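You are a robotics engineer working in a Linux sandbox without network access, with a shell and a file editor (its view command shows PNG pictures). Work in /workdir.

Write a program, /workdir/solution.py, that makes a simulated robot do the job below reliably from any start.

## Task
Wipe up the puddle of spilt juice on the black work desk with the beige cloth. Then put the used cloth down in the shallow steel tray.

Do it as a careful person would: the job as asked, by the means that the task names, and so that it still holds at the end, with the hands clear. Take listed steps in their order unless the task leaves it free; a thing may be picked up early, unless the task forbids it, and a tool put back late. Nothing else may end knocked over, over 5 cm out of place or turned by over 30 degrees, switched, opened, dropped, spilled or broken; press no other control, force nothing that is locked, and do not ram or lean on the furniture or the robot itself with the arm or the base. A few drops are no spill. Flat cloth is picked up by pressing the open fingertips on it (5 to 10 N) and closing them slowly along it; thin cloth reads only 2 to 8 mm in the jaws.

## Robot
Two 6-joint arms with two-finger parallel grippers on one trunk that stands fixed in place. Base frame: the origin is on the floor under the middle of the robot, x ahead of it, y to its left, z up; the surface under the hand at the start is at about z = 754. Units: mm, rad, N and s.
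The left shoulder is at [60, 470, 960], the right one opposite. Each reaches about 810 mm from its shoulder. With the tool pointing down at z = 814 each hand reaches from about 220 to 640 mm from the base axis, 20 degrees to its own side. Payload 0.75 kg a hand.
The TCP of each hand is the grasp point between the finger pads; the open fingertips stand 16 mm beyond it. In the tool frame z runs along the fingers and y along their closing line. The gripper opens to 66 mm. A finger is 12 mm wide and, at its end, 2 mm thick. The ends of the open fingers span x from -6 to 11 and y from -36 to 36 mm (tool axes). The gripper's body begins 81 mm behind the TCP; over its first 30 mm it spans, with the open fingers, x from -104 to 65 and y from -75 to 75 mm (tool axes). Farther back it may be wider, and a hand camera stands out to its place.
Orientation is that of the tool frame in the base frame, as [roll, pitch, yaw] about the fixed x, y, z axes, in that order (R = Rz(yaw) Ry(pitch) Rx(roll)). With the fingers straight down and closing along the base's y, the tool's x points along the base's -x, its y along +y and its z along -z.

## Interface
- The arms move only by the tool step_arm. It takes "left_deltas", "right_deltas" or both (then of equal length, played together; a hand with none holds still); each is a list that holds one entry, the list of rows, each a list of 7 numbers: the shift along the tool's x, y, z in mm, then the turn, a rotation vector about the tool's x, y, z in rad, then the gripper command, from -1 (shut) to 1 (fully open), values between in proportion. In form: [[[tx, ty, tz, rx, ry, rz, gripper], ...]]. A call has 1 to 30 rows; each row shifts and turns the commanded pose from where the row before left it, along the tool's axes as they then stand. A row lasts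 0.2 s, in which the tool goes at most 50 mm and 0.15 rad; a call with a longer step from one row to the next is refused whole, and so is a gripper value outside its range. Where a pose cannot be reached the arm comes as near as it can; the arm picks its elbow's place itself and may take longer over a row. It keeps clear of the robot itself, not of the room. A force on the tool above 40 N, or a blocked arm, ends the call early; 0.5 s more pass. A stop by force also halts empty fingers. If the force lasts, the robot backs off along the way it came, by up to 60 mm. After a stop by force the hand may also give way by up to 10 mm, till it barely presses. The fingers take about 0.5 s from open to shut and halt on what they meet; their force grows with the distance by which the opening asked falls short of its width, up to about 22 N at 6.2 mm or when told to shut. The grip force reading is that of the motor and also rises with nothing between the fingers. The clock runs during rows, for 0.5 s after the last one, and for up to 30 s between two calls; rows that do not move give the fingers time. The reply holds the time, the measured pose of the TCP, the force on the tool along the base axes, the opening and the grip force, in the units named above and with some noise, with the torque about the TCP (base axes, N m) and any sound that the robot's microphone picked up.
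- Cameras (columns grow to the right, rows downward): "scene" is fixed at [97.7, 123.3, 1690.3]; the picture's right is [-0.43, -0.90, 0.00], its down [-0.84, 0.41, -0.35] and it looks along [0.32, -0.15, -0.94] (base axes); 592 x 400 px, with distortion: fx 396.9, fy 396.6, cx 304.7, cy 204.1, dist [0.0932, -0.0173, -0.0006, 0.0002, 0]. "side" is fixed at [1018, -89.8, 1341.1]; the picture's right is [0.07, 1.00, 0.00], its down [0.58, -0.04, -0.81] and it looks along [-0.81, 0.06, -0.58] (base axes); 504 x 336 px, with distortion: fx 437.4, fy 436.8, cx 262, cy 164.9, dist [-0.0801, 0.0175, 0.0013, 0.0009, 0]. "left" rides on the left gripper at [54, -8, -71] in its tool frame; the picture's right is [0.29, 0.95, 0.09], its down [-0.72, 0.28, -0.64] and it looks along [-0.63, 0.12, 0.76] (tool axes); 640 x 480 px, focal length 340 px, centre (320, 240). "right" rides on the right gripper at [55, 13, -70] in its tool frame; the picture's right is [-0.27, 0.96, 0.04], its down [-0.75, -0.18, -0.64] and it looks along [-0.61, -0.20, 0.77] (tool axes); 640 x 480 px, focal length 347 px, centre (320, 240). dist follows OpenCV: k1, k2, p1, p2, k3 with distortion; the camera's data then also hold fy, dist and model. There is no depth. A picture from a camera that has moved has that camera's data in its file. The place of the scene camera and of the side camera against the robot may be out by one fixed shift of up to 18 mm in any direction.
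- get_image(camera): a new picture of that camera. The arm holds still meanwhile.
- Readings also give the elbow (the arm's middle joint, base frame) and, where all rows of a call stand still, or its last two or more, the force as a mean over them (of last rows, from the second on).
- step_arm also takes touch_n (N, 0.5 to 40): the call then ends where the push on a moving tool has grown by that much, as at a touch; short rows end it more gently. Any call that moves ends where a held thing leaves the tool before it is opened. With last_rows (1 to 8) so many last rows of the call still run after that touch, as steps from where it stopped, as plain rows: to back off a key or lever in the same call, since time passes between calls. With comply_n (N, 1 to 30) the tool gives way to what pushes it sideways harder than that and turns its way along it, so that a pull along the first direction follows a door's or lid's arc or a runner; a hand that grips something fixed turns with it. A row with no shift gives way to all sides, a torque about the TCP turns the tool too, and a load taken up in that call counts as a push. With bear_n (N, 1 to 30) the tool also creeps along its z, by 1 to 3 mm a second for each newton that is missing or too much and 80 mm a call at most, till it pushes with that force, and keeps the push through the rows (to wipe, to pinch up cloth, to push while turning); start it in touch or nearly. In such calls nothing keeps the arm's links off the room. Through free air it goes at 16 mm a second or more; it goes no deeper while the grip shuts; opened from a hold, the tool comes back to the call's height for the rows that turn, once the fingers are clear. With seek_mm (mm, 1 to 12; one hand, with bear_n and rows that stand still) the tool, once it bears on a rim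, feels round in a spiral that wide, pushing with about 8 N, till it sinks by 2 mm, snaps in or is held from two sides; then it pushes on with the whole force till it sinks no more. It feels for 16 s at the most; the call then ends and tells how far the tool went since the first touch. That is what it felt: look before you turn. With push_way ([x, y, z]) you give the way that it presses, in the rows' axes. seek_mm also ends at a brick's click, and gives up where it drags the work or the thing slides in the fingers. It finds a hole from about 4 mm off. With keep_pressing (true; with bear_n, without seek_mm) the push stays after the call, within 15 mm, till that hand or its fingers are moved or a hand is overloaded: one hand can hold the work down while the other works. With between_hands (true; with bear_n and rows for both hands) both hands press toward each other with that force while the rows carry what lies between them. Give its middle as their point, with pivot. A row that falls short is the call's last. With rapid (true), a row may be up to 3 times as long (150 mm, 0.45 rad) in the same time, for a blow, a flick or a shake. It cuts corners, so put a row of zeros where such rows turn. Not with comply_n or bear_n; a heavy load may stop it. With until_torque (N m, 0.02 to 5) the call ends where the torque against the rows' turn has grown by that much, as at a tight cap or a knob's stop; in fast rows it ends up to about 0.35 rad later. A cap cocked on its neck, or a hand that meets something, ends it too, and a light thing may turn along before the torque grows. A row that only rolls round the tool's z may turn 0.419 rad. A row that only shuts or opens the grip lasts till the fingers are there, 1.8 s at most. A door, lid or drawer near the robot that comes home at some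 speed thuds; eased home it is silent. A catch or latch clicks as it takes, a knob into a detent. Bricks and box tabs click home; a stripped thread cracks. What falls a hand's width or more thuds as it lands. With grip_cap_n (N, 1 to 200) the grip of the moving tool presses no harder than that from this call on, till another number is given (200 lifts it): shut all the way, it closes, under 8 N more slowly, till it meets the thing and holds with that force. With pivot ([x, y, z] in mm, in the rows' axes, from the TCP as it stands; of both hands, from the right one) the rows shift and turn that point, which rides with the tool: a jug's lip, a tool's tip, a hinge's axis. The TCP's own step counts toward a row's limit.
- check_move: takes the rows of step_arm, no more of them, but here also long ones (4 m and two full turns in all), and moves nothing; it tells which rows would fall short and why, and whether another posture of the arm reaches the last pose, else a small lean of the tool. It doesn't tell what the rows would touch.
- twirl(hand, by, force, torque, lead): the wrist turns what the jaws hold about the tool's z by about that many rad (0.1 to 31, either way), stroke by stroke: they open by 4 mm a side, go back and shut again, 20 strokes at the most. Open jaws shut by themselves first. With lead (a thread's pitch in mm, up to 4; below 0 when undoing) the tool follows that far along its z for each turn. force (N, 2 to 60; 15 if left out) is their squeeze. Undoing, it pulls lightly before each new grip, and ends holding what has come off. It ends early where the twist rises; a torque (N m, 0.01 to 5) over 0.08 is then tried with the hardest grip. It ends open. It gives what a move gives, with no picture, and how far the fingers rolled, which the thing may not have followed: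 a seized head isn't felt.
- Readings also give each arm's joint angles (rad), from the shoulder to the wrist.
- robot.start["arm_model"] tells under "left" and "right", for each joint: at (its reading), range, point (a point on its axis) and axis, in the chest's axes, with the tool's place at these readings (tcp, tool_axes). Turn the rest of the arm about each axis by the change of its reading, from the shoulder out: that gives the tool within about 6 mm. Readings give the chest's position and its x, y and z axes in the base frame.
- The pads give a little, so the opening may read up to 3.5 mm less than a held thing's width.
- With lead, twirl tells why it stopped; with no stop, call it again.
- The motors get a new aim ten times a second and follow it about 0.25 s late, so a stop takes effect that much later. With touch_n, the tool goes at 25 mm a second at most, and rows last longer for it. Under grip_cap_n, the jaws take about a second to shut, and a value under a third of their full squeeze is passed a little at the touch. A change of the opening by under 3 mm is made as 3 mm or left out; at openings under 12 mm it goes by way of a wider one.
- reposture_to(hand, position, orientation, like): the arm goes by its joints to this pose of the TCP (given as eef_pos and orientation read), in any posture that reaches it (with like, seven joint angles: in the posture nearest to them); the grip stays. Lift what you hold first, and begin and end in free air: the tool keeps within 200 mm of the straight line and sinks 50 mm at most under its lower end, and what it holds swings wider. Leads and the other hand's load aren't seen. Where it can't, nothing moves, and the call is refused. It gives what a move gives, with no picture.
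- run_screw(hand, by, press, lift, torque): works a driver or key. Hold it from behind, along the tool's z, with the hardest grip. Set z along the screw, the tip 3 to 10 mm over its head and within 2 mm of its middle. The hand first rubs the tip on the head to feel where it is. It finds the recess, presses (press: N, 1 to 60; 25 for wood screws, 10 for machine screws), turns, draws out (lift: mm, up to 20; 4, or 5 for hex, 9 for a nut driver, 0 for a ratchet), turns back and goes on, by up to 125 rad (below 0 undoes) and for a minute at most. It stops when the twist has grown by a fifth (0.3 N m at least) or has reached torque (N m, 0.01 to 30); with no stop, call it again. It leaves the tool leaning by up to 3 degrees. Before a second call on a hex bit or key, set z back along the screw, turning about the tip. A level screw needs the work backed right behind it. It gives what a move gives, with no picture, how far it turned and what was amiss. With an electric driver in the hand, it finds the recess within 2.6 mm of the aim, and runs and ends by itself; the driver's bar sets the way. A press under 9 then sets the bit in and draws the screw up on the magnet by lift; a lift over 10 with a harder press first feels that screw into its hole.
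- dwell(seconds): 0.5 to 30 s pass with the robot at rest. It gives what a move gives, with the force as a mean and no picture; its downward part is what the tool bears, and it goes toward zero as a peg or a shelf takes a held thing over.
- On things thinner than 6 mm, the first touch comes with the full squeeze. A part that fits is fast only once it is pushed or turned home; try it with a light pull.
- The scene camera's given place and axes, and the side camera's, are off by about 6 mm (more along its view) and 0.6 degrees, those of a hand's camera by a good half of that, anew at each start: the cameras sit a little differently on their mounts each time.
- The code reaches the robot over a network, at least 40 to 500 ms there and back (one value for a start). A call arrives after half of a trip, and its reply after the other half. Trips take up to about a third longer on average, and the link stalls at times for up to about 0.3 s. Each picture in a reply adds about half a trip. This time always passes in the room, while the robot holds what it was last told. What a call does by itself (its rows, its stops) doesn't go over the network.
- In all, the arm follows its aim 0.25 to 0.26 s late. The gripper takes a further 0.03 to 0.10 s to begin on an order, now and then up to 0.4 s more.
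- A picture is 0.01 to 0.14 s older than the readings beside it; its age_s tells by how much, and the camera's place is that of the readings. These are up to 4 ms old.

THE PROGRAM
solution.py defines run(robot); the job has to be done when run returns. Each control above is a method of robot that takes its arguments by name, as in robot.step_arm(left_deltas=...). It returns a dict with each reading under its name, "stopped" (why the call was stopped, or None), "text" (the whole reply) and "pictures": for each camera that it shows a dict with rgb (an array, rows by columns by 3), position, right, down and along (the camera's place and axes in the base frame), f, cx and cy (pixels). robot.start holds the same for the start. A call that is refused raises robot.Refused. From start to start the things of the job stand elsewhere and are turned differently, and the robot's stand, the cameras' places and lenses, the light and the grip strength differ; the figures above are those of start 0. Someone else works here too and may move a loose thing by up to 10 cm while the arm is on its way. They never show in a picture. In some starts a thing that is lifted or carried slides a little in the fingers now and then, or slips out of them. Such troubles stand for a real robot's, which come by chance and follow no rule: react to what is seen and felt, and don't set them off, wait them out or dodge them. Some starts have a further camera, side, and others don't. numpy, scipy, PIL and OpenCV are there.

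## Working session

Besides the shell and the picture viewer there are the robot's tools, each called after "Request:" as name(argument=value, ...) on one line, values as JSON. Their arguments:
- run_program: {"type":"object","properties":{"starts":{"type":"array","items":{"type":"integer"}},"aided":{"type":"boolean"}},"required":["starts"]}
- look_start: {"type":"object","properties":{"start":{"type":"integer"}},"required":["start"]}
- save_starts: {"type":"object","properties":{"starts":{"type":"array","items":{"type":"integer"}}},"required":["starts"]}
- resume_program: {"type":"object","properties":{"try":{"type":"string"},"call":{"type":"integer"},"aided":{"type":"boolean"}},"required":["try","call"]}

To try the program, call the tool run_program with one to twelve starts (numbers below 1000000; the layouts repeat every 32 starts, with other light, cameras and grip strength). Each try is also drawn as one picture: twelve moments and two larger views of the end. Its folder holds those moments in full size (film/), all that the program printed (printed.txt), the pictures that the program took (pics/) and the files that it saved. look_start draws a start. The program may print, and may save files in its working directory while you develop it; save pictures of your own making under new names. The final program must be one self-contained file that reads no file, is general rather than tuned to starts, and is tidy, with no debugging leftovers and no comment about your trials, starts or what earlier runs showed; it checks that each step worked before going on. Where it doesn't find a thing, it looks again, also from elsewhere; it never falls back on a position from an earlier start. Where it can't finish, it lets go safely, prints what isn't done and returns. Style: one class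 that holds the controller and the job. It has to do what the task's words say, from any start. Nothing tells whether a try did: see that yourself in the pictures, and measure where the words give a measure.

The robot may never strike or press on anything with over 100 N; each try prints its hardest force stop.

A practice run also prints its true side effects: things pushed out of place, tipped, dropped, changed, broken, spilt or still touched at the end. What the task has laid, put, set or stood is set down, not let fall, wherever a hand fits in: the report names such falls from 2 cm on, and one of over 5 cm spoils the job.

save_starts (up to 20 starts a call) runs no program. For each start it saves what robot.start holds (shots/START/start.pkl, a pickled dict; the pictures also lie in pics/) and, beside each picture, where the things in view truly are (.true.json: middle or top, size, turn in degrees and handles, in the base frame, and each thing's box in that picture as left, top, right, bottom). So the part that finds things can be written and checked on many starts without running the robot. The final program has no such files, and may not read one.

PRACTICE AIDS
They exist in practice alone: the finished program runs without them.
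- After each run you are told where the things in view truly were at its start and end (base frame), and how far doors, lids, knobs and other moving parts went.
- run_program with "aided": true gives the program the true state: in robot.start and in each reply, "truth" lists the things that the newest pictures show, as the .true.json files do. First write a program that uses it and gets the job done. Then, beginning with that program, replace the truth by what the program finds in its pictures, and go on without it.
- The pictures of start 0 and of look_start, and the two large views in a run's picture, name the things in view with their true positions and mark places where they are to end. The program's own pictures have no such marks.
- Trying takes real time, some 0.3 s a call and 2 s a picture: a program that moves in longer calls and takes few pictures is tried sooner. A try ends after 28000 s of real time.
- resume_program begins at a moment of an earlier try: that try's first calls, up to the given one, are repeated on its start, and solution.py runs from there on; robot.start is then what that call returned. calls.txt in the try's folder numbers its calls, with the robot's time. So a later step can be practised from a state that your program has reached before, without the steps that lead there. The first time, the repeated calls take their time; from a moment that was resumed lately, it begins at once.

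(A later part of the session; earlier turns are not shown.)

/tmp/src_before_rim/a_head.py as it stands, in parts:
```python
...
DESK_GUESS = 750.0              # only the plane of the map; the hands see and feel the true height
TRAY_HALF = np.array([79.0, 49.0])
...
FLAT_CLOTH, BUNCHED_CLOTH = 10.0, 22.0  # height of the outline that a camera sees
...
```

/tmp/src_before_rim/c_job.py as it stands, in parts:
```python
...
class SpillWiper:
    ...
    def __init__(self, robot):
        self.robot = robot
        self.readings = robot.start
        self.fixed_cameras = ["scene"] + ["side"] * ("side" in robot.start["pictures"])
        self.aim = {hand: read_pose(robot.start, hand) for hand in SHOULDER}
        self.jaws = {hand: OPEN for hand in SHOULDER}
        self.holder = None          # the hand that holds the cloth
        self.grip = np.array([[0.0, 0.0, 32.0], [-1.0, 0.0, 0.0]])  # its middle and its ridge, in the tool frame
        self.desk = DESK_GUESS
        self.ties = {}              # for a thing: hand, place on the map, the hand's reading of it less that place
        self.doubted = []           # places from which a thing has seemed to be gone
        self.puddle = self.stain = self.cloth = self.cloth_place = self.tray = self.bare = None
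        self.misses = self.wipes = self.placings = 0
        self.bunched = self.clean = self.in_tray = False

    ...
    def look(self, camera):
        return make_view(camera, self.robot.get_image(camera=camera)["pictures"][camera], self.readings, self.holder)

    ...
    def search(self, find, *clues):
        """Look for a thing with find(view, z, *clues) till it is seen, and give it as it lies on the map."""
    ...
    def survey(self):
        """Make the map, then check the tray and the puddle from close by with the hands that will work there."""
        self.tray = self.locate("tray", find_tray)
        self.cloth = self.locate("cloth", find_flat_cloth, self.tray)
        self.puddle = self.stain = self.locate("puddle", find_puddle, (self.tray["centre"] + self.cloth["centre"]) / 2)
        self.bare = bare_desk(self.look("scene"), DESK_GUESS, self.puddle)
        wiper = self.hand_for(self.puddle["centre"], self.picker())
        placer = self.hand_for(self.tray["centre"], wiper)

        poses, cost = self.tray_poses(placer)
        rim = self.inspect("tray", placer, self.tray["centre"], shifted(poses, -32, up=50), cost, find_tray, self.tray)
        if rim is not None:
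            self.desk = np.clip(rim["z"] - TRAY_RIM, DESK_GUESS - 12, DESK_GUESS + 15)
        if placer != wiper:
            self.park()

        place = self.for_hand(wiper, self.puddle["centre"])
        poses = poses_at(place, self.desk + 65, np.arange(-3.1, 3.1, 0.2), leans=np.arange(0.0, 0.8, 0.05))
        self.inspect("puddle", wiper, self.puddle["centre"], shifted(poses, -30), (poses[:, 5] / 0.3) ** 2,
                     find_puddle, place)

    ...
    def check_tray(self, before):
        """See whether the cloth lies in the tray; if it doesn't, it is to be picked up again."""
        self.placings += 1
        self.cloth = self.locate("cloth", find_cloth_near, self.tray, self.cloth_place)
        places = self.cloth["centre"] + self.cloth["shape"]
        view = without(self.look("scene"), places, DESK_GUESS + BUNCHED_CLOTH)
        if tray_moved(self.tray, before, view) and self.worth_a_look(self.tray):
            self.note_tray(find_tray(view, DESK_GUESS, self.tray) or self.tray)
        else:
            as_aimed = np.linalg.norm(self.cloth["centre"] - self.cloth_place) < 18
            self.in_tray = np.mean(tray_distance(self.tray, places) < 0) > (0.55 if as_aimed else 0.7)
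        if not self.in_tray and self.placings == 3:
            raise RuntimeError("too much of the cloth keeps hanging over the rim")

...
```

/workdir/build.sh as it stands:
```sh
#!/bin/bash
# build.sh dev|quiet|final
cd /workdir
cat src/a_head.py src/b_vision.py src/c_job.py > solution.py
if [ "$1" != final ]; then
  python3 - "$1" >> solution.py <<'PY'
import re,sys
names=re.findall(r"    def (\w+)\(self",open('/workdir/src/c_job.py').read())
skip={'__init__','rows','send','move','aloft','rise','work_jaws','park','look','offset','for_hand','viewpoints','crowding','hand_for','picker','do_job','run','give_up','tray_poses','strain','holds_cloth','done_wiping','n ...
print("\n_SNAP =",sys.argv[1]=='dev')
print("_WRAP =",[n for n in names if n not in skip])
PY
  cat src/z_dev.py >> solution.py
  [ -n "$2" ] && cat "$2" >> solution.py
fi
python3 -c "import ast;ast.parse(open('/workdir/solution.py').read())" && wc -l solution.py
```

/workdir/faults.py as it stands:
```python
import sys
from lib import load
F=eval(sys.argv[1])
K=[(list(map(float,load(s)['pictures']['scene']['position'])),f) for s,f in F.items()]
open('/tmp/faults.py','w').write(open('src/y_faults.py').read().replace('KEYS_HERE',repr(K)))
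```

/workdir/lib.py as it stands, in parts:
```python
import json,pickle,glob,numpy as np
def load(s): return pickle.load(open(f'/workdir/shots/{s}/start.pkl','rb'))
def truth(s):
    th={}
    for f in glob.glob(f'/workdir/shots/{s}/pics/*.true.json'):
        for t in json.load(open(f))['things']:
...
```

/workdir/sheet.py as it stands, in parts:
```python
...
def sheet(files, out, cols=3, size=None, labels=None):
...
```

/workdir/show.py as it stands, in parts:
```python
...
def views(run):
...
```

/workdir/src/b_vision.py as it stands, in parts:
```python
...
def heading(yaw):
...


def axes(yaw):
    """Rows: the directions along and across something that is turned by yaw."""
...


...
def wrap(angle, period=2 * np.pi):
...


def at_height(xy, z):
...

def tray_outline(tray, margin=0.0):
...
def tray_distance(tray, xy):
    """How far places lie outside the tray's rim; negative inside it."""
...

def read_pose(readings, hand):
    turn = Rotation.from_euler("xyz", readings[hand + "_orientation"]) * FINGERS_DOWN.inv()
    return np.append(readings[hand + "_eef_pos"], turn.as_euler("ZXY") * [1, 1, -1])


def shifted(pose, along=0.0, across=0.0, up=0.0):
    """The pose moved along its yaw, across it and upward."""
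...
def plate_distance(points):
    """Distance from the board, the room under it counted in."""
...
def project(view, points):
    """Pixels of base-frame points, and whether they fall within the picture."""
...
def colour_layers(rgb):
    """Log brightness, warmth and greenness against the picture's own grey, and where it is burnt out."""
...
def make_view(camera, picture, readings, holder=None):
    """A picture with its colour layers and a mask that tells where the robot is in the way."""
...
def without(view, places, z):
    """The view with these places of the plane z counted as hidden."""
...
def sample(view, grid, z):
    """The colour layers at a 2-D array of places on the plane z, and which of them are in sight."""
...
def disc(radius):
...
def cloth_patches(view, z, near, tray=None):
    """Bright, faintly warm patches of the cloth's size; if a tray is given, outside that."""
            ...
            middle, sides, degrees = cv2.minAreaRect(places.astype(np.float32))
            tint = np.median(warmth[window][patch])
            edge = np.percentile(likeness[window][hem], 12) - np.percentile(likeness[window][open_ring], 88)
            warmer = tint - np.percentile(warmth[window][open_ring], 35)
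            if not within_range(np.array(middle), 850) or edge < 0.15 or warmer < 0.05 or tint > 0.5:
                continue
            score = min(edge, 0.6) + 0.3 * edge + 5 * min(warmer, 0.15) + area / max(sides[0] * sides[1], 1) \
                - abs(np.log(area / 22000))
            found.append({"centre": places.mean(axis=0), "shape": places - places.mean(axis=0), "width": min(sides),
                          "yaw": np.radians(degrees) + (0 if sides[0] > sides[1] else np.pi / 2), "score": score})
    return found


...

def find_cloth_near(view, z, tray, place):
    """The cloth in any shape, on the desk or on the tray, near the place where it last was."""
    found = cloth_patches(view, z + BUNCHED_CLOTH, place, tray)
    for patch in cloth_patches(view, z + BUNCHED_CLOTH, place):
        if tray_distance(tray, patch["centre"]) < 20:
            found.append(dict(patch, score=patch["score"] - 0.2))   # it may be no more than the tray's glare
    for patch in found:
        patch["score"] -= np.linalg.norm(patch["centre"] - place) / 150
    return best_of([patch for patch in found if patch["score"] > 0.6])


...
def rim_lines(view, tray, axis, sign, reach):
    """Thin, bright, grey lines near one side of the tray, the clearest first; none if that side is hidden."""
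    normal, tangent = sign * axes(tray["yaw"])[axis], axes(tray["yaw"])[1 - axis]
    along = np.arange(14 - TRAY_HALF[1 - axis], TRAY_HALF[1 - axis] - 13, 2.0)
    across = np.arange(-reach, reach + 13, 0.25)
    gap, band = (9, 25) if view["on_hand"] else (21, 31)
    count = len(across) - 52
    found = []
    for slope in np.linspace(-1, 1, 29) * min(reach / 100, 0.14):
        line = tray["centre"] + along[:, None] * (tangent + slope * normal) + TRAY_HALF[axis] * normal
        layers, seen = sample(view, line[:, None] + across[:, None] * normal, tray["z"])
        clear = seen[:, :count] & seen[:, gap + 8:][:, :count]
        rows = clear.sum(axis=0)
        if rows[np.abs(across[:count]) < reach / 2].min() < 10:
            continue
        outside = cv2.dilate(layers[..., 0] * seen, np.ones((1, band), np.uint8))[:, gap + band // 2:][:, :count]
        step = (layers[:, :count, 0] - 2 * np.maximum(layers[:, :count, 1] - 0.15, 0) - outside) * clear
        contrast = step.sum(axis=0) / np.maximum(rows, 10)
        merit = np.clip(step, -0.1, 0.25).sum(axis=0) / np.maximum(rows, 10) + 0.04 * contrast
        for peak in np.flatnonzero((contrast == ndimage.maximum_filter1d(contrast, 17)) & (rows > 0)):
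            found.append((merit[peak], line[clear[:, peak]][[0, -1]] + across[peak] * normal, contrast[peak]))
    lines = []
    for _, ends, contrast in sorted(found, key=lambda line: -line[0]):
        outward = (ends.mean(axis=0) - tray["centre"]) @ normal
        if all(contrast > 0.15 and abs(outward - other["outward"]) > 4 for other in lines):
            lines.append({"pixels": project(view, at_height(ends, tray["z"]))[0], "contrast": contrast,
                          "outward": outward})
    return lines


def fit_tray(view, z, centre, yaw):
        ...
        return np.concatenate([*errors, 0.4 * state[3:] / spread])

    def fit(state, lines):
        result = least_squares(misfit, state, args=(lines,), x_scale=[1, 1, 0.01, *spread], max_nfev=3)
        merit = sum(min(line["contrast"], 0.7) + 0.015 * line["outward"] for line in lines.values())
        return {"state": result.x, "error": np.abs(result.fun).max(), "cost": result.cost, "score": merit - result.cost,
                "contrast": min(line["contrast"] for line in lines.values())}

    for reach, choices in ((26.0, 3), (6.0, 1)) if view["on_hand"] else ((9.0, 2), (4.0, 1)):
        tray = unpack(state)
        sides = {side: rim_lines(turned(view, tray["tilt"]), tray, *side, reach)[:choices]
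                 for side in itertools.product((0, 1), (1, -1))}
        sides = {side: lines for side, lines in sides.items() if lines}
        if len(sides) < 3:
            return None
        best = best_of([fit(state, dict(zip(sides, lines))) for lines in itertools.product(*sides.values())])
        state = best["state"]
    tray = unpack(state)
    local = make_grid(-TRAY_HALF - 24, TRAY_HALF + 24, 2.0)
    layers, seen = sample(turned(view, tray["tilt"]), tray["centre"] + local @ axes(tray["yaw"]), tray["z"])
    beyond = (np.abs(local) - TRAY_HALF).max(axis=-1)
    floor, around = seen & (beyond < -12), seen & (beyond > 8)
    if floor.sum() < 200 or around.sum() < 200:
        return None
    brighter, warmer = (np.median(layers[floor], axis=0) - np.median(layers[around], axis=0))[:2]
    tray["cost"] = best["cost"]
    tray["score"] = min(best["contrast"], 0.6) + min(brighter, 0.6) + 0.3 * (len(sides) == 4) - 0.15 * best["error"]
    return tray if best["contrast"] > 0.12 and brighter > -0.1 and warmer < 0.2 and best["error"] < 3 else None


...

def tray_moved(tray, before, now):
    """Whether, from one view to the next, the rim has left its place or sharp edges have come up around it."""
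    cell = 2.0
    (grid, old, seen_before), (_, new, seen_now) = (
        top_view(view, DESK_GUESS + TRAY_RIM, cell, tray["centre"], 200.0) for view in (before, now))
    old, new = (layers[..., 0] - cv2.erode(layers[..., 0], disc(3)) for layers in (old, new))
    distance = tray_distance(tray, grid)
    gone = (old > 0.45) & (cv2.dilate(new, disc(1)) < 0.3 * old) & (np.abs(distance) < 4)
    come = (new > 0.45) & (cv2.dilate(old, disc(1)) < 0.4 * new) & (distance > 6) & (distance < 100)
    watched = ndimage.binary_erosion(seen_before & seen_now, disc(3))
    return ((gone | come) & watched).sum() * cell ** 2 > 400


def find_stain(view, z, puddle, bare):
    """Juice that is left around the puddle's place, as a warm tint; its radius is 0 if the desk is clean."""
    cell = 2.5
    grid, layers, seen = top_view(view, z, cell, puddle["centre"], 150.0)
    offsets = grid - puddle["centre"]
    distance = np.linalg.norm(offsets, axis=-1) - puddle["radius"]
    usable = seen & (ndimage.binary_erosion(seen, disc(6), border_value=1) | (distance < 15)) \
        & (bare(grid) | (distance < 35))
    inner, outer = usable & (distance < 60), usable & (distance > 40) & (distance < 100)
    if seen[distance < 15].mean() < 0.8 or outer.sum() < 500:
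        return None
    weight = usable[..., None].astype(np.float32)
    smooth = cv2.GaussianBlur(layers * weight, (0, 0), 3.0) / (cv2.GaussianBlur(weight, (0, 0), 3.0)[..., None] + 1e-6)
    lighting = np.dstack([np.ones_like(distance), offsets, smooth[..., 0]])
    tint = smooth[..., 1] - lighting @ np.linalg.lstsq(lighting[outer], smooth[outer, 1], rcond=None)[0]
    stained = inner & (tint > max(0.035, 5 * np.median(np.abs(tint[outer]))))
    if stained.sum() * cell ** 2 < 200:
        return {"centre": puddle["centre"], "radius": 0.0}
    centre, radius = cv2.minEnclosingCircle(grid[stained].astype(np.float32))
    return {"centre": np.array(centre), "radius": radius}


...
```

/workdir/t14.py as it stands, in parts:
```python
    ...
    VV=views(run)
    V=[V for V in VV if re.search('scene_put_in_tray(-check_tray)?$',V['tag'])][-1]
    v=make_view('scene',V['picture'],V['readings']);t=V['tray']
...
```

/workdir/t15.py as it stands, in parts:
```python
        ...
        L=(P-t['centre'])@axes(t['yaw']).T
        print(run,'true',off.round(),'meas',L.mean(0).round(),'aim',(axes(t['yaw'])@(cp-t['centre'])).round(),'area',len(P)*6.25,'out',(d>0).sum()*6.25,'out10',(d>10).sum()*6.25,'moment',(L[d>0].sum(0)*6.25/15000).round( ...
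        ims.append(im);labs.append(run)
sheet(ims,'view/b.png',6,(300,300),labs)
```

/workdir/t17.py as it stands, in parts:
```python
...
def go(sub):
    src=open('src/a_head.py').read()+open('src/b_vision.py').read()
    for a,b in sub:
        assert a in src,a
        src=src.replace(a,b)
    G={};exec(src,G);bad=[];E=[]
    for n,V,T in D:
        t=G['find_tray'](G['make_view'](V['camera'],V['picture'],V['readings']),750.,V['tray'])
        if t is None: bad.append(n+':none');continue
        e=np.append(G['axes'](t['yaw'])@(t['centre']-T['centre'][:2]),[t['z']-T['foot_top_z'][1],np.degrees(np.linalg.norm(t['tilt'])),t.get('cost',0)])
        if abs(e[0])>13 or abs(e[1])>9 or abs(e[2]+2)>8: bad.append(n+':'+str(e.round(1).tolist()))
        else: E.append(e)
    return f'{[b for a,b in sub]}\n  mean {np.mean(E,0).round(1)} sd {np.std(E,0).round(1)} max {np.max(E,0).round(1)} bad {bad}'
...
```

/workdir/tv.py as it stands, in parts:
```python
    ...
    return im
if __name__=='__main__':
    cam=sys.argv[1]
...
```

View /workdir/view/a.png

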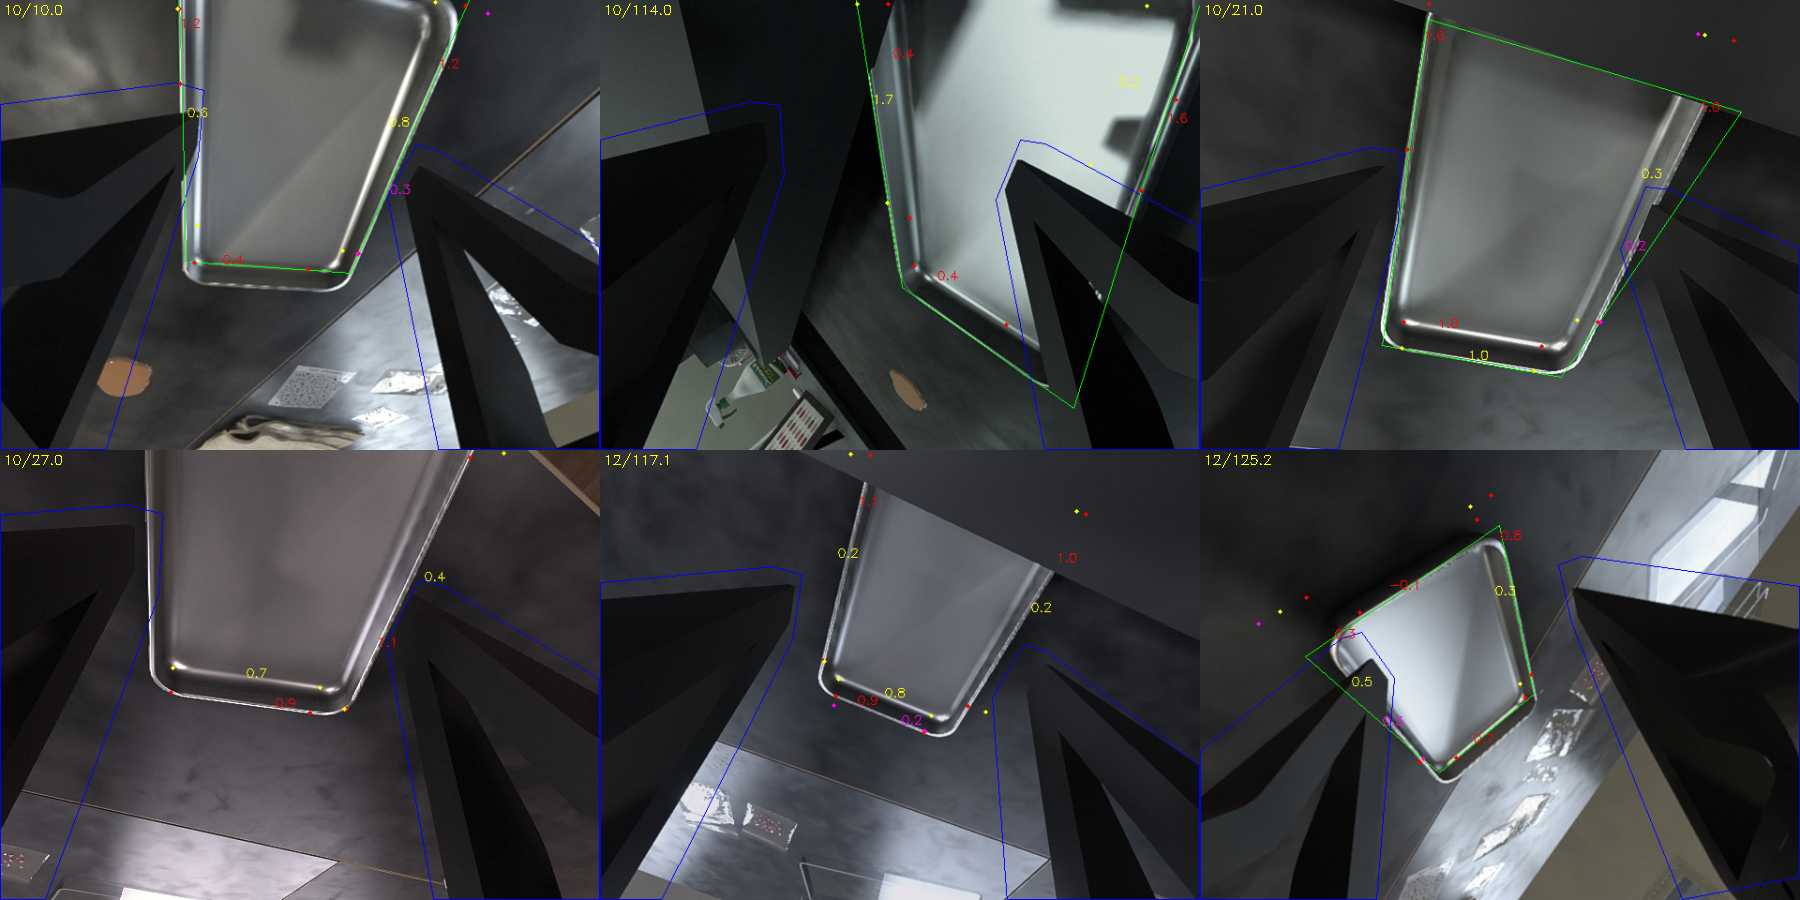

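```bash
cd /workdir && python3 - <<'E'
s=open('src/b_vision.py').read()
s=s.replace('''        layers, seen = sample(view, line[:, None] + across[:, None] * normal, tray["z"])
        clear =''','''        layers, seen = sample(view, line[:, None] + across[:, None] * normal, tray["z"])
        seen &= plate_distance(at_height(line, tray["z"]))[:, None] > 25 * view["on_hand"]
        clear =''')
s=s.replace("((26.0, 3), (6.0, 1)) if","((26.0, 3), (26.0, 3), (6.0, 1)) if")
open('src/b_vision.py','w').write(s)
E
OMP_NUM_THREADS=1 python3 t17.py "[[('(9, 25)',g),('0.015 * line',w),('best[\"error\"] < 3','best[\"cost\"] < 1')] for g in ('(9, 43)','(9, 31)','(9, 19)') for w in ('0.015 * line','0.022 * line')]" | cut -c1-900
```

```text
['(9, 43)', '0.015 * line', 'best["cost"] < 1']
  mean [ 1.4  1.  -2.5  1.8  0.1] sd [4.6 3.3 2.8 1.1 0.1] max [10.9  6.9  3.1  4.1  0.4] bad ['10/114.0:none', '10/27.0:none', '11/125.0:none', '12/101.3:none', '12/125.0:[14.0, 1.5, -3.5, 1.7, 0.3]', '12/125.1:none', '12/125.2:none', '12/125.3:none']
['(9, 43)', '0.022 * line', 'best["cost"] < 1']
  mean [ 1.4  1.  -2.5  1.8  0.1] sd [4.6 3.3 2.8 1.1 0.1] max [10.9  6.9  3.1  4.1  0.4] bad ['10/114.0:none', '10/27.0:none', '11/125.0:none', '12/101.3:none', '12/125.0:[14.0, 1.5, -3.5, 1.7, 0.3]', '12/125.1:none', '12/125.2:none', '12/125.3:none']
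['(9, 31)', '0.015 * line', 'best["cost"] < 1']
  mean [ 1.4  1.1 -2.5  1.8  0.2] sd [4.6 3.2 2.8 1.1 0.1] max [11.2  6.8  3.1  4.1  0.6] bad ['10/114.0:none', '10/27.0:none', '11/125.0:[23.0, -1.6, -19.6, 3.1, 0.2]', '12/101.3:none', '12/125.0:[13.9, 2.0, -3.3, 1.8, 0.1]', '12/125.1:[28.8, 0.1, -22.1, 3.4, 0.4]', '12/125.2:[26.7, -0.7, -19.9, 3.4, 0.3]', '12/125.3:[23.1, -1.5, -19.2, 3.2, 0.3]']
['(9, 31)', '0.022 * line', 'best["cost"] < 1']
  mean [ 1.4  1.1 -2.5  1.8  0.2] sd [4.7 3.2 2.8 1.1 0.1] max [11.2  6.8  3.1  4.1  0.6] bad ['10/114.0:none', '10/27.0:none', '11/125.0:[23.0, -1.6, -19.6, 3.1, 0.2]', '12/101.3:none', '12/125.0:[13.9, 2.0, -3.3, 1.8, 0.1]', '12/125.1:[28.8, 0.1, -22.1, 3.4, 0.4]', '12/125.2:[26.7, -0.7, -19.9, 3.4, 0.3]', '12/125.3:[23.1, -1.5, -19.2, 3.2, 0.3]']
['(9, 19)', '0.015 * line', 'best["cost"] < 1']
  mean [ 1.5  1.1 -2.5  1.8  0.2] sd [4.6 3.2 2.8 1.1 0.1] max [10.4  6.8  3.3  4.1  0.5] bad ['10/114.0:none', '10/27.0:none', '11/125.0:[23.0, -2.2, -20.1, 2.9, 0.3]', '12/101.3:none', '12/125.0:[13.9, 2.1, -3.2, 1.8, 0.2]', '12/125.1:none', '12/125.2:[26.2, -1.3, -19.2, 3.4, 0.4]', '12/125.3:[23.0, -1.3, -19.9, 3.0, 0.4]']
['(9, 19)', '0.022 * line', 'best["cost"] < 1']
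  mean [ 1.8  1.1 -2.4  1.8  0.2] sd [4.3 3.2 2.7 1.1 0.1] max [10.4  6.8  3.3  4.1  0.6] bad ['10/114.0:none', '10/27.0:none', '11/125.0:[23.0, -2.2, -20.1, 2.9, 0.3]', '12/101.3:none', '12/125.0:[13.9, 2.1, -3.2, 1.8, 0.2]', '12/125.1:none', '12/125.2:[26.2, -1.3, -19.2, 3.4, 0.4]', '12/125.3:[23.0, -1.3, -19.9, 3.0, 0.4]']
```

```bash
cd /workdir && sed -i 's/(9, 25) if view/(9, 43) if view/; s/count = len(across) - 52/count = len(across) - gap - band/' src/b_vision.py && cat > t19.py <<'E'
import sys,os,pickle,re,time
from multiprocessing import Pool
from lib import *
from show import views
cv2.setNumThreads(1)
def mod(d):
    G={};exec(open(d+'/a_head.py').read()+open(d+'/b_vision.py').read(),G);return G
A,B=mod('/tmp/src_before_rim'),mod('src')
cam=sys.argv[1]
def one(s):
    d=load(s);T=truth(s).get('steel tool tray');r=[]
    for G in A,B:
        t0=time.process_time();t=G['find_tray'](G['make_view'](cam,d['pictures'][cam],d),750.);t0=time.process_time()-t0
        r.append(t)
    a,b=r
    f=lambda t:None if t is None else (np.round(t['centre']-(T['centre'][:2] if T else 0)).tolist(),round(float(t['score']),2),round(float(t.get('cost',0)),1))
    same=(a is None)==(b is None) and (a is None or np.linalg.norm(a['centre']-b['centre'])<2)
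    return s,same,f(a),f(b),t0
R=Pool(2).map(one,sorted(int(s) for s in os.listdir('shots')))
for r in R:
    if not r[1]: print(r[0],r[2],r[3])
print('none',[r[0] for r in R if r[3] is None]);print('cost',sorted(r[3][2] for r in R if r[3])[-12:],'score',sorted(r[3][1] for r in R if r[3])[:8],'cpu',np.mean([r[4] for r in R]))
E
OMP_NUM_THREADS=1 python3 t19.py scene | cut -c1-300;  OMP_NUM_THREADS=1 python3 t19.py side | cut -c1-300
```

```text
none [0, 2, 18, 103, 106, 118, 121, 131]
cost [1.0, 1.1, 1.1, 1.1, 1.2, 1.2, 1.2, 1.4, 1.5, 2.2, 2.2, 2.7] score [1.06, 1.06, 1.07, 1.07, 1.12, 1.14, 1.14, 1.14] cpu 0.5938446019874999
13 None ([-2.0, -4.0], 1.06, 0.4)
29 ([-8.0, -8.0], 0.97, 0.0) ([-3.0, -12.0], 1.11, 0.5)
116 None ([4.0, 3.0], 0.97, 16.5)
138 ([386.0, 134.0], 0.97, 0.0) None
none [2, 5, 104, 107, 110, 112, 122, 129, 138]
cost [4.1, 4.3, 4.5, 5.1, 5.2, 5.2, 6.3, 7.2, 8.7, 8.7, 9.3, 16.5] score [0.97, 0.99, 1.0, 1.01, 1.01, 1.02, 1.02, 1.02] cpu 0.6706585594249999
```

```bash
cd /workdir && python3 - <<'E'
s=open('src/b_vision.py').read()
s=s.replace('"cost": result.cost, ','').replace('    tray["cost"] = best["cost"]\n','')
s=s.replace('''    return tray if best["contrast"] > 0.12 and brighter > -0.1 and warmer < 0.2 and best["error"] < 3 else None''',
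'''    fits = best["error"] < (1.0 if view["on_hand"] else 3.0)
    return tray if fits and best["contrast"] > 0.12 and brighter > -0.1 and warmer < 0.2 else None''')
s=s.replace('''def find_cloth_near(view, z, tray, place):''','''def less_tray(patch, tray):
    """The cloth's part of a patch in which it merges with the tray.

    The two are of a size, so as much of the tray lies bare on one side as cloth hangs over on the other.
    """
    places = patch["centre"] + patch["shape"]
    outside = tray_distance(tray, places) > 0
    tray_cells = 4 * TRAY_HALF.prod() * len(places) / patch["area"]
    shift = 2 * (places[outside] - tray["centre"]).sum(axis=0) / (outside.sum() + tray_cells)
    centre = tray["centre"] + shift
    return dict(patch, centre=centre, shape=places[outside | (tray_distance(tray, places - shift) < 0)] - centre,
                score=patch["score"] - 0.2)     # it may be no more than the tray's glare


def find_cloth_near(view, z, tray, place):''')
s=s.replace('''    for patch in cloth_patches(view, z + BUNCHED_CLOTH, place):
        if tray_distance(tray, patch["centre"]) < 20:
            found.append(dict(patch, score=patch["score"] - 0.2))   # it may be no more than the tray's glare
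''','''    found += [less_tray(patch, tray) for patch in cloth_patches(view, z + BUNCHED_CLOTH, place)
              if tray_distance(tray, patch["centre"]) < 20]
''')
s=s.replace('''            found.append({"centre": places.mean(axis=0), "shape": places - places.mean(axis=0), "width": min(sides),
                          "yaw": np.radians(degrees) + (0 if sides[0] > sides[1] else np.pi / 2), "score": score})''','''            found.append({"centre": places.mean(axis=0), "shape": places - places.mean(axis=0),
                          "yaw": np.radians(degrees) + (0 if sides[0] > sides[1] else np.pi / 2),
                          "width": min(sides), "area": area, "score": score})''')
open('src/b_vision.py','w').write(s)
t=open('t15.py').read()
t=t.replace("'meas',L.mean(0).round()","'meas',(axes(t['yaw'])@(c['centre']-t['centre'])).round(),'yaw',round(float(wrap(c['yaw']-t['yaw'],np.pi)),2),'sc',round(float(c['score']),2)").replace("'out10',(d>10).sum()*6.25,'moment',(L[d>0].sum(0)*6.25/15000).round(),","")
open('t15.py','w').write(t)
E
OMP_NUM_THREADS=1 python3 t17.py "[[]]" | cut -c1-600; python3 t15.py $(ls runs | grep -E '^01[01]|^009')
```

```text
[]
  mean [ 1.4  1.  -2.5  1.8  0. ] sd [4.6 3.3 2.8 1.1 0. ] max [10.9  6.9  3.1  4.1  0. ] bad ['10/114.0:none', '10/27.0:none', '11/125.0:none', '12/101.3:none', '12/125.0:[14.0, 1.5, -3.5, 1.7, 0.0]', '12/125.1:none', '12/125.2:none', '12/125.3:none']
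009_start13 true [-4. -7.] meas [-12.  -3.] yaw -0.03 sc 1.65 aim [0. 0.] area 15237.5 out 1812.5 share 0.88
009_start20 true [ 6. -8.] meas [  4. -13.] yaw 0.03 sc 1.24 aim [0. 0.] area 14706.25 out 2212.5 share 0.85
009_start5 true [-2. 17.] meas [-4. 19.] yaw 0.02 sc 1.81 aim [0. 0.] area 15700.0 out 3506.25 share 0.78
009_start8 true [23. -0.] meas [ 20. -15.] yaw 0.01 sc 1.2 aim [0. 0.] area 16450.0 out 5068.75 share 0.69
010_start10 true [-2. -0.] meas [ 1. -6.] yaw 0.02 sc 1.83 aim [ 0. -0.] area 16100.0 out 1993.75 share 0.88
010_start114 true [ 5. -8.] meas [ 2. -2.] yaw -0.04 sc 1.54 aim [ 0. -0.] area 14662.5 out 1350.0 share 0.91
010_start116 true [ 1. -3.] meas [ 5. -7.] yaw -0.13 sc 1.9 aim [ 3. -0.] area 16150.0 out 2587.5 share 0.84
010_start136 true [ 3. -7.] meas [-4. -2.] yaw -0.01 sc 1.49 aim [19. -6.] area 14675.0 out 887.5 share 0.94
010_start14 true [-6.  5.] meas [-5.  5.] yaw -0.19 sc 1.34 aim [ 4. -3.] area 15137.5 out 1612.5 share 0.89
010_start21 true [ 5. -2.] meas [21. -0.] yaw -0.03 sc 1.79 aim [0. 0.] area 15650.0 out 2525.0 share 0.84
010_start23 true [-0. -4.] meas [-1. -3.] yaw 0.03 sc 1.8 aim [0. 0.] area 15625.0 out 875.0 share 0.94
010_start27 true [-4.  6.] meas [-3.  3.] yaw -0.05 sc 1.89 aim [-0. -0.] area 16062.5 out 1537.5 share 0.9
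010_start3 true [-3. -7.] meas [-5. -9.] yaw -0.0 sc 1.84 aim [ -0. -12.] area 15287.5 out 2112.5 share 0.86
010_start72 true [ 3. -0.] meas [-3. -2.] yaw -0.02 sc 1.84 aim [1. 0.] area 16543.75 out 1956.25 share 0.88
011_start1 true [22. -1.] meas [24. -6.] yaw -0.0 sc 1.83 aim [-1.  3.] area 15668.75 out 3425.0 share 0.78
011_start114 true [27.  4.] meas [24. -1.] yaw -0.35 sc 1.66 aim [25. 15.] area 15075.0 out 3562.5 share 0.76
011_start117 true [34.  7.] meas [50.  7.] yaw 0.12 sc 1.87 aim [33. -2.] area 15606.25 out 5906.25 share 0.62
011_start125 true [ 6. 25.] meas [ 2. 24.] yaw -0.06 sc 1.69 aim [0. 0.] area 15868.75 out 4337.5 share 0.73
011_start135 true [-0. -2.] meas [-2. -1.] yaw -0.03 sc 2.01 aim [-0. -2.] area 18406.25 out 3231.25 share 0.82
011_start2 true [13. -2.] meas [10. -5.] yaw 0.01 sc 1.76 aim [-0. -1.] area 15631.25 out 1981.25 share 0.87
011_start22 true [-4.  4.] meas [-3.  6.] yaw 0.01 sc 1.88 aim [-0.  1.] area 17537.5 out 3375.0 share 0.81
011_start30 true [1. 3.] meas [-1. -1.] yaw 0.0 sc 1.84 aim [-1.  2.] area 16350.0 out 1262.5 share 0.92
011_start5 true [-54.   9.] meas [-46.   2.] yaw -0.06 sc 1.31 aim [0. 0.] area 14218.75 out 4531.25 share 0.68
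011_start6 true [-8. -4.] meas [-16.  -0.] yaw -0.01 sc 1.89 aim [-0. -0.] area 15850.0 out 2231.25 share 0.86
011_start9 true [  2. -29.] meas [ -3. -26.] yaw 0.14 sc 1.62 aim [0. 0.] area 16456.25 out 5368.75 share 0.67
```

```bash
cd /workdir && python3 - <<'E'
s=open('src/c_job.py').read()
s=s.replace('''            as_aimed = np.linalg.norm(self.cloth["centre"] - self.cloth_place) < 18
            self.in_tray = np.mean(tray_distance(self.tray, places) < 0) > (0.55 if as_aimed else 0.7)
''','''            lies, aimed = (np.abs(axes(self.tray["yaw"]) @ (place - self.tray["centre"])) / TRAY_HALF
                           for place in (self.cloth["centre"], self.cloth_place))
            self.in_tray = (lies < np.minimum(aimed + 0.3 + 0.1 * self.placings, 0.8)).all()
''')
s=s.replace('''        places = self.cloth["centre"] + self.cloth["shape"]
        view = without(self.look("scene"), places, DESK_GUESS + BUNCHED_CLOTH)
''','''        view = without(self.look("scene"), self.cloth["centre"] + self.cloth["shape"], DESK_GUESS + BUNCHED_CLOTH)
''')
s=s.replace("shifted(poses, -32, up=50)","shifted(poses, -55, up=50)")
open('src/c_job.py','w').write(s)
E
cat > t20.py <<'E'
import sys,re
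from show import views
src=open('tv.py').read().split("if __name__")[0];exec(src)
import inspect
b=open('src/b_vision.py').read();f=b[b.index('def tray_moved('):b.index('def find_stain(')]
exec(f.replace('return ((gone | come) & watched).sum() * cell ** 2 > 400','return gone&watched,come&watched,grid,watched'))
ims=[];labs=[]
for run in sys.argv[1:]:
    VV=views(run);o=[]
    P=[V for V in VV if re.search('scene_put_in_tray(-check_tray)?$',V['tag'])]
    mk=lambda V:make_view('scene',V['picture'],V['readings'],V['holder'])
    before=None;k=0
    for V in P:
        if 'check' not in V['tag']:
            k+=1
            if k%2: before=mk(V);continue
        v=mk(V);t=V['tray']
        if 'check' in V['tag']:
            c=find_cloth_near(v,750.,t,V['cloth_place']);v=without(v,c['centre']+c['shape'],772.)
        g,c,grid,w=tray_moved(t,before,v);o.append((int(g.sum()*4),int(c.sum()*4)))
        if (g|c).sum()*4>150:
            for x in before,v:
                im=cv2.remap(x['rgb'][:,:,::-1],project(x,at_height(grid,767.))[0].astype(np.float32),None,1).copy();ims.append(im);labs.append(run)
            im=im.copy();im[~w]//=2;im[g]=(0,0,255);im[c]=(0,255,0);ims.append(im);labs.append(run)
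    print(run,o)
if ims: sheet(ims,'view/b.png',6,(300,300),labs)
E
python3 t20.py $(ls runs | grep -E '^01[01]')
```

```text
010_start10 [(0, 8), (0, 0)]
010_start114 [(0, 0), (0, 0)]
010_start116 [(0, 0), (0, 16)]
010_start136 [(0, 4), (0, 0)]
010_start14 [(0, 168), (0, 0)]
010_start21 [(0, 0), (0, 0)]
010_start23 [(0, 0), (0, 0)]
010_start27 [(0, 0), (0, 0)]
010_start3 [(0, 4), (0, 0)]
010_start72 [(0, 0), (0, 20)]
011_start1 [(0, 0), (0, 0)]
011_start114 [(0, 96), (0, 0)]
011_start117 [(0, 0), (0, 0)]
011_start125 [(8, 848), (0, 744), (0, 0)]
011_start135 [(0, 32), (0, 0)]
011_start2 [(0, 284), (0, 0)]
011_start22 [(0, 128), (0, 0)]
011_start30 [(0, 8), (0, 0)]
011_start5 [(0, 0), (0, 0)]
011_start6 [(0, 0), (0, 0)]
011_start9 [(0, 0), (0, 220)]
```

View /workdir/view/b.png

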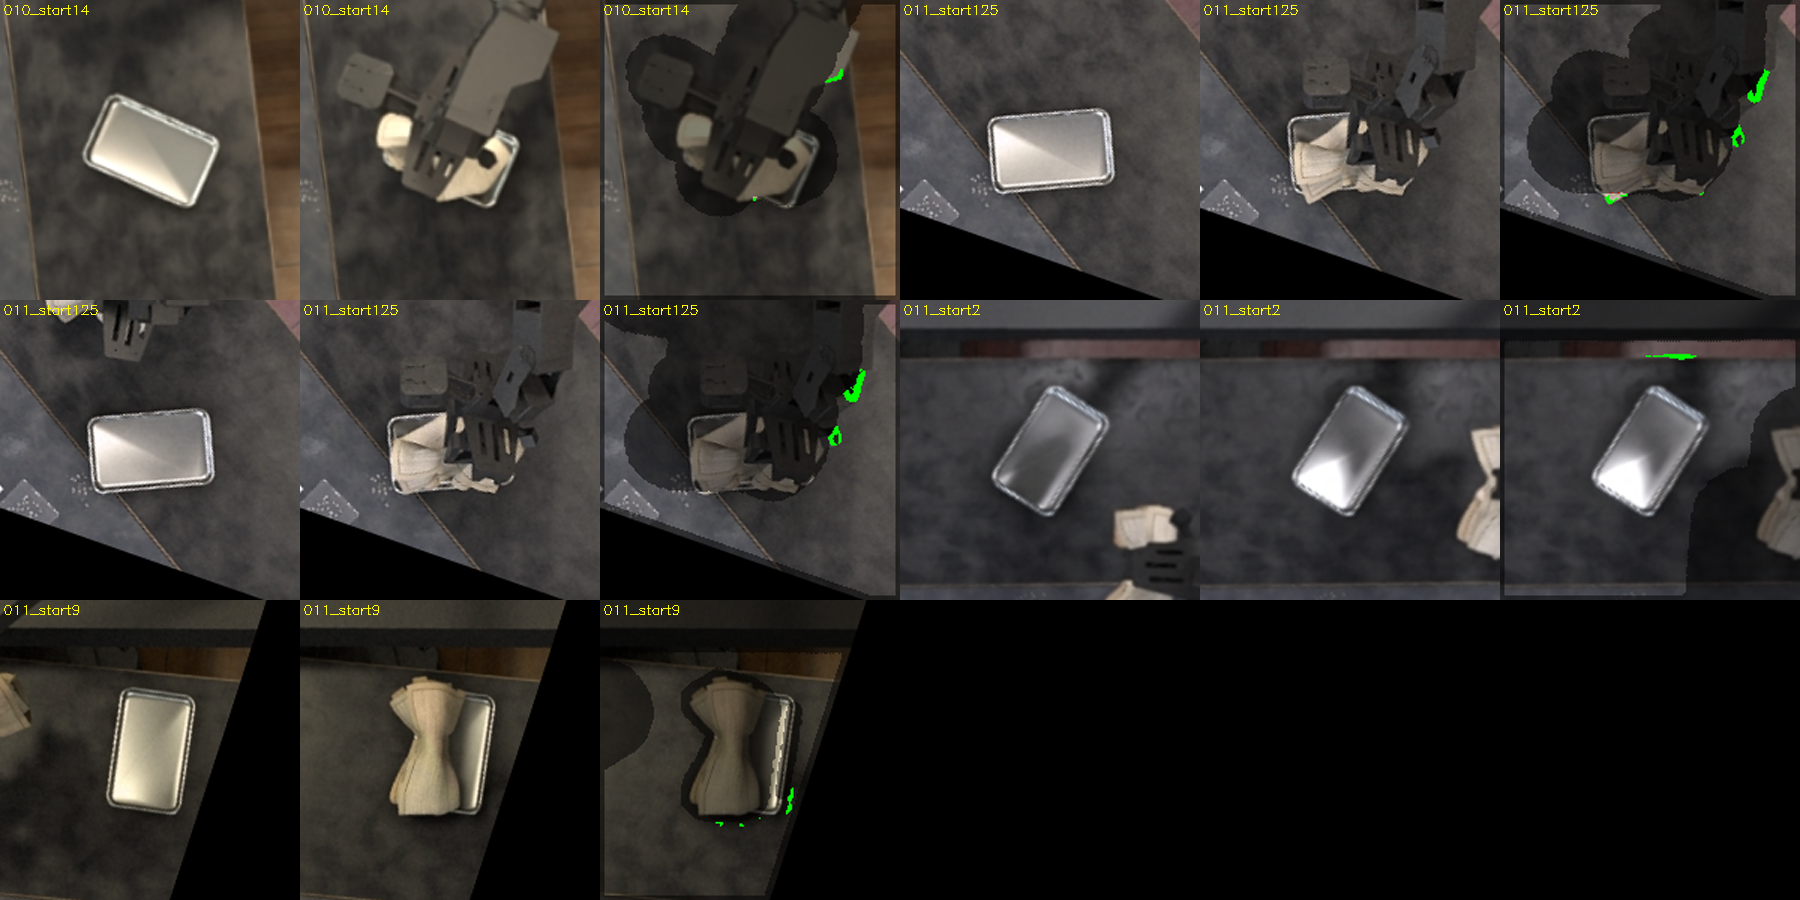

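```bash
cd /workdir && python3 - <<'E'
s=open('src/b_vision.py').read()
s=s.replace('''the rim has left its place or sharp edges have come up around it."""''','''the rim has left its place or bright edges have come up around it."""''')
s=s.replace('''    old, new = (layers[..., 0] - cv2.erode(layers[..., 0], disc(3)) for layers in (old, new))
''','''    gain = new[..., 0] - old[..., 0]
    old, new = (layers[..., 0] - cv2.erode(layers[..., 0], disc(3)) for layers in (old, new))
''')
s=s.replace('''    come = (new > 0.45) & (cv2.dilate(old, disc(1)) < 0.4 * new) & (distance > 6) & (distance < 100)
''','''    come = (new > 0.45) & (cv2.dilate(old, disc(1)) < 0.4 * new) & (gain > np.median(gain) + 0.3) \\
        & (distance > 6) & (distance < 100)
''')
open('src/b_vision.py','w').write(s)
E
python3 t20.py $(ls runs | grep -E '^01[01]') | tr '\n' ' '; grep -l tray_moved t*.py; head -30 t13.py | cut -c1-200
```

```text
010_start10 [(0, 8), (0, 0)] 010_start114 [(0, 0), (0, 0)] 010_start116 [(0, 0), (0, 16)] 010_start136 [(0, 0), (0, 0)] 010_start14 [(0, 16), (0, 0)] 010_start21 [(0, 0), (0, 0)] 010_start23 [(0, 0), (0, 0)] 010_start27 [(0, 0), (0, 0)] 010_start3 [(0, 0), (0, 0)] 010_start72 [(0, 0), (0, 0)] 011_start1 [(0, 0), (0, 0)] 011_start114 [(0, 52), (0, 0)] 011_start117 [(0, 0), (0, 0)] 011_start125 [(8, 120), (0, 0), (0, 0)] 011_start135 [(0, 0), (0, 0)] 011_start2 [(0, 0), (0, 0)] 011_start22 [(0, 84), (0, 0)] 011_start30 [(0, 0), (0, 0)] 011_start5 [(0, 0), (0, 0)] 011_start6 [(0, 0), (0, 0)] 011_start9 [(0, 0), (0, 0)] t12.py
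t20.py
exec(open('tv.py').read().split("if __name__")[0])
A=[];B=[]
for s in sorted(int(s) for s in os.listdir('shots')):
    d=load(s);v=make_view('scene',d['pictures']['scene'],d);th=truth(s)
    t=find_tray(v,750.);c=find_cloth(v,750.,t)
    if not(t and c):continue
    m=without(dict(v,hidden=v['hidden']*0),c['centre']+c['shape'],758.)['hidden']
    v['layers'][m>0]=[4,0,0,0]
    a=cloth_patch(v,750.,None,t);b=cloth_patch(v,767.,t['centre'])
    if a:A.append((round(float(a['score']),2),s,round(float(np.linalg.norm(a['centre']-c['centre'])))))
    if b:B.append((round(float(b['score']),2),s,round(float(np.linalg.norm(b['centre']-t['centre'])))))
print(sorted(A)[::-1]);print(sorted(B)[::-1])
```

```bash
cd /workdir && cat t12.py | cut -c1-240
```

```text
import sys,re
from show import views,crop
exec(open('tv.py').read().split("if __name__")[0])
ims=[];labs=[]
for run in sys.argv[1:]:
    VV=views(run);mk=lambda V:make_view('scene',V['picture'],V['readings'],V['holder'])
    B=mk([V for V in VV if re.search('scene_put_in_tray-locate',V['tag'])][0])
    for V in VV:
        if re.search('scene_put_in_tray($|.*travel)',V['tag']):
            v=mk(V);t=V['tray'];o=''
            if not V['holder']:
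                c=find_cloth(v,767.,t['centre'])
                if c:
                    o=f"cloth sc={c['score']:.2f} {c['size'].round()} off={(axes(t['yaw'])@(c['centre']-t['centre'])).round()} in={(tray_distance(t,c['places'])<0).mean():.2f}"
                    v=without(v,c['places'],775.)
                T=V['truth']
                if len(T)==2:o+=f" true {(axes(t['yaw'])@(np.array(T['beige cloth']['centre'])-T['steel tool tray']['centre'])[:2]).round()}"
            m=tray_moved(t,B,v);print(run,V['tag'][:3],m,DEV['changed'].sum()*4,'rim visible',((DEV['old']>.35)&DEV['watched']&(tray_distance(t,top_view(v,767.,2.,t['centre'],200)[0])<6)).sum()*4,o)
            im=np.dstack([DEV['watched']*70,np.clip(DEV['old']*400,0,255),np.clip(DEV['new']*400,0,255)]).astype(np.uint8);im[DEV['changed']]=255
            ims.append(im);labs.append(run+V['tag'][:3])
            o=[]
            for r in (20,40,90):
              for a in np.arange(8)*np.pi/4:
                d=r*heading(a+t['yaw']);t2=dict(t,centre=t['centre']+d)
                P=lambda q:project(B,at_height(q,767.))[0]
                m=np.zeros(B['hidden'].shape,np.uint8);cv2.fillConvexPoly(m,P(tray_outline(t,5)).round().astype(np.int32),1)
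                rgb=cv2.inpaint(B['rgb'],cv2.dilate(m,disc(2)),3,1);sh=(P(t2['centre'])-P(t['centre'])).round().astype(int)[::-1]
                m2=np.roll(m,sh,(0,1))>0;rgb[m2]=np.roll(B['rgb'],sh,(0,1))[m2]
                tray_moved(t2,dict(B,layers=colour_layers(rgb)),v);o.append(int(DEV['changed'].sum()*4))
            print('    ',o)
sheet(ims,'view/b.png',4,(400,400),labs)
```

```bash
cd /workdir && cat > t21.py <<'E'
import sys,re
from show import views
exec(open('tv.py').read().split("if __name__")[0])
b=open('src/b_vision.py').read();f=b[b.index('def tray_moved('):b.index('def find_stain(')]
exec(re.sub(r'cell \*\* 2 > \d+','cell ** 2',f))
R={}
for run in sys.argv[1:]:
    VV=views(run);mk=lambda V:make_view('scene',V['picture'],V['readings'],V['holder'])
    P=[V for V in VV if re.search('scene_put_in_tray(-check_tray)?$',V['tag'])][-3:]
    B=mk(P[0])
    for kind,V in zip(('hover','end'),P[1:]):
        v=mk(V);t=V['tray']
        if kind=='end':
            c=find_cloth_near(v,750.,t,V['cloth_place']);v=without(v,c['centre']+c['shape'],772.)
        R.setdefault((kind,0),[]).append(tray_moved(t,B,v))
        for r in (25,50,90):
            for a in np.arange(8)*np.pi/4:
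                d=r*heading(a+t['yaw']);Pp=lambda q:project(B,at_height(q,767.))[0]
                m=np.zeros(B['hidden'].shape,np.uint8);cv2.fillConvexPoly(m,Pp(tray_outline(t,5)).round().astype(np.int32),1)
                rgb=cv2.inpaint(B['rgb'],cv2.dilate(m,disc(2)),3,1);sh=(Pp(t['centre']+d)-Pp(t['centre'])).round().astype(int)[::-1]
                m2=np.roll(m,sh,(0,1))>0;rgb[m2]=np.roll(B['rgb'],sh,(0,1))[m2]
                R.setdefault((kind,r),[]).append(tray_moved(t,B,dict(v,layers=colour_layers(rgb))))
for k,x in R.items(): x=np.array(x);print(k,np.percentile(x,[0,10,50,100]).round(),[(x>th).mean().round(2) for th in (250,300,400)])
E
python3 t21.py $(ls runs | grep -E '^01[01]')
```

```text
('hover', 0) [  0.   0.   0. 188.] [np.float64(0.0), np.float64(0.0), np.float64(0.0)]
('hover', 25) [   0.    0.  398. 2640.] [np.float64(0.65), np.float64(0.61), np.float64(0.5)]
('hover', 50) [   0.  159.  786. 3192.] [np.float64(0.83), np.float64(0.79), np.float64(0.71)]
('hover', 90) [   0.  223. 1240. 3676.] [np.float64(0.89), np.float64(0.87), np.float64(0.83)]
('end', 0) [ 0.  0.  0. 16.] [np.float64(0.0), np.float64(0.0), np.float64(0.0)]
('end', 25) [   0.  407. 1066. 2752.] [np.float64(0.9), np.float64(0.9), np.float64(0.9)]
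('end', 50) [   0.  689. 1680. 3484.] [np.float64(0.96), np.float64(0.95), np.float64(0.94)]
('end', 90) [   0.  716. 2008. 4060.] [np.float64(0.96), np.float64(0.96), np.float64(0.95)]
```

```bash
cd /workdir && sed -i 's/\* cell \*\* 2 > 400/* cell ** 2 > 280/' src/b_vision.py && python3 faults.py "{5:{'place':(50,0)},9:{'place':(0,30)},125:{'place':(0,35)},120:{'place':(0,-38)},101:{'place':(-65,15)},3:{'place':(0,-60)},7:{'slip_wipe':0.4},15:{'place':(30,-28)}}" && ./build.sh dev /tmp/faults.py && python3 mock.py 0 21 37 2>&1 | tail -12 | cut -c1-200
```

```text
1201 solution.py
  share 1.0 [41. -1.]
The juice is wiped up.
The cloth lies in the tray.
t 138.0 steps ['survey', 'pick_up', 'wipe', 'wipe', 'lay_down', 'pick_up', 'put_in_tray']
cpu 3.2
== 37
faults {}
  share 1.0 [-0. -0.]
The juice is wiped up.
The cloth lies in the tray.
t 143.8 steps ['survey', 'pick_up', 'wipe', 'wipe', 'lay_down', 'pick_up', 'put_in_tray']
cpu 3.1
```

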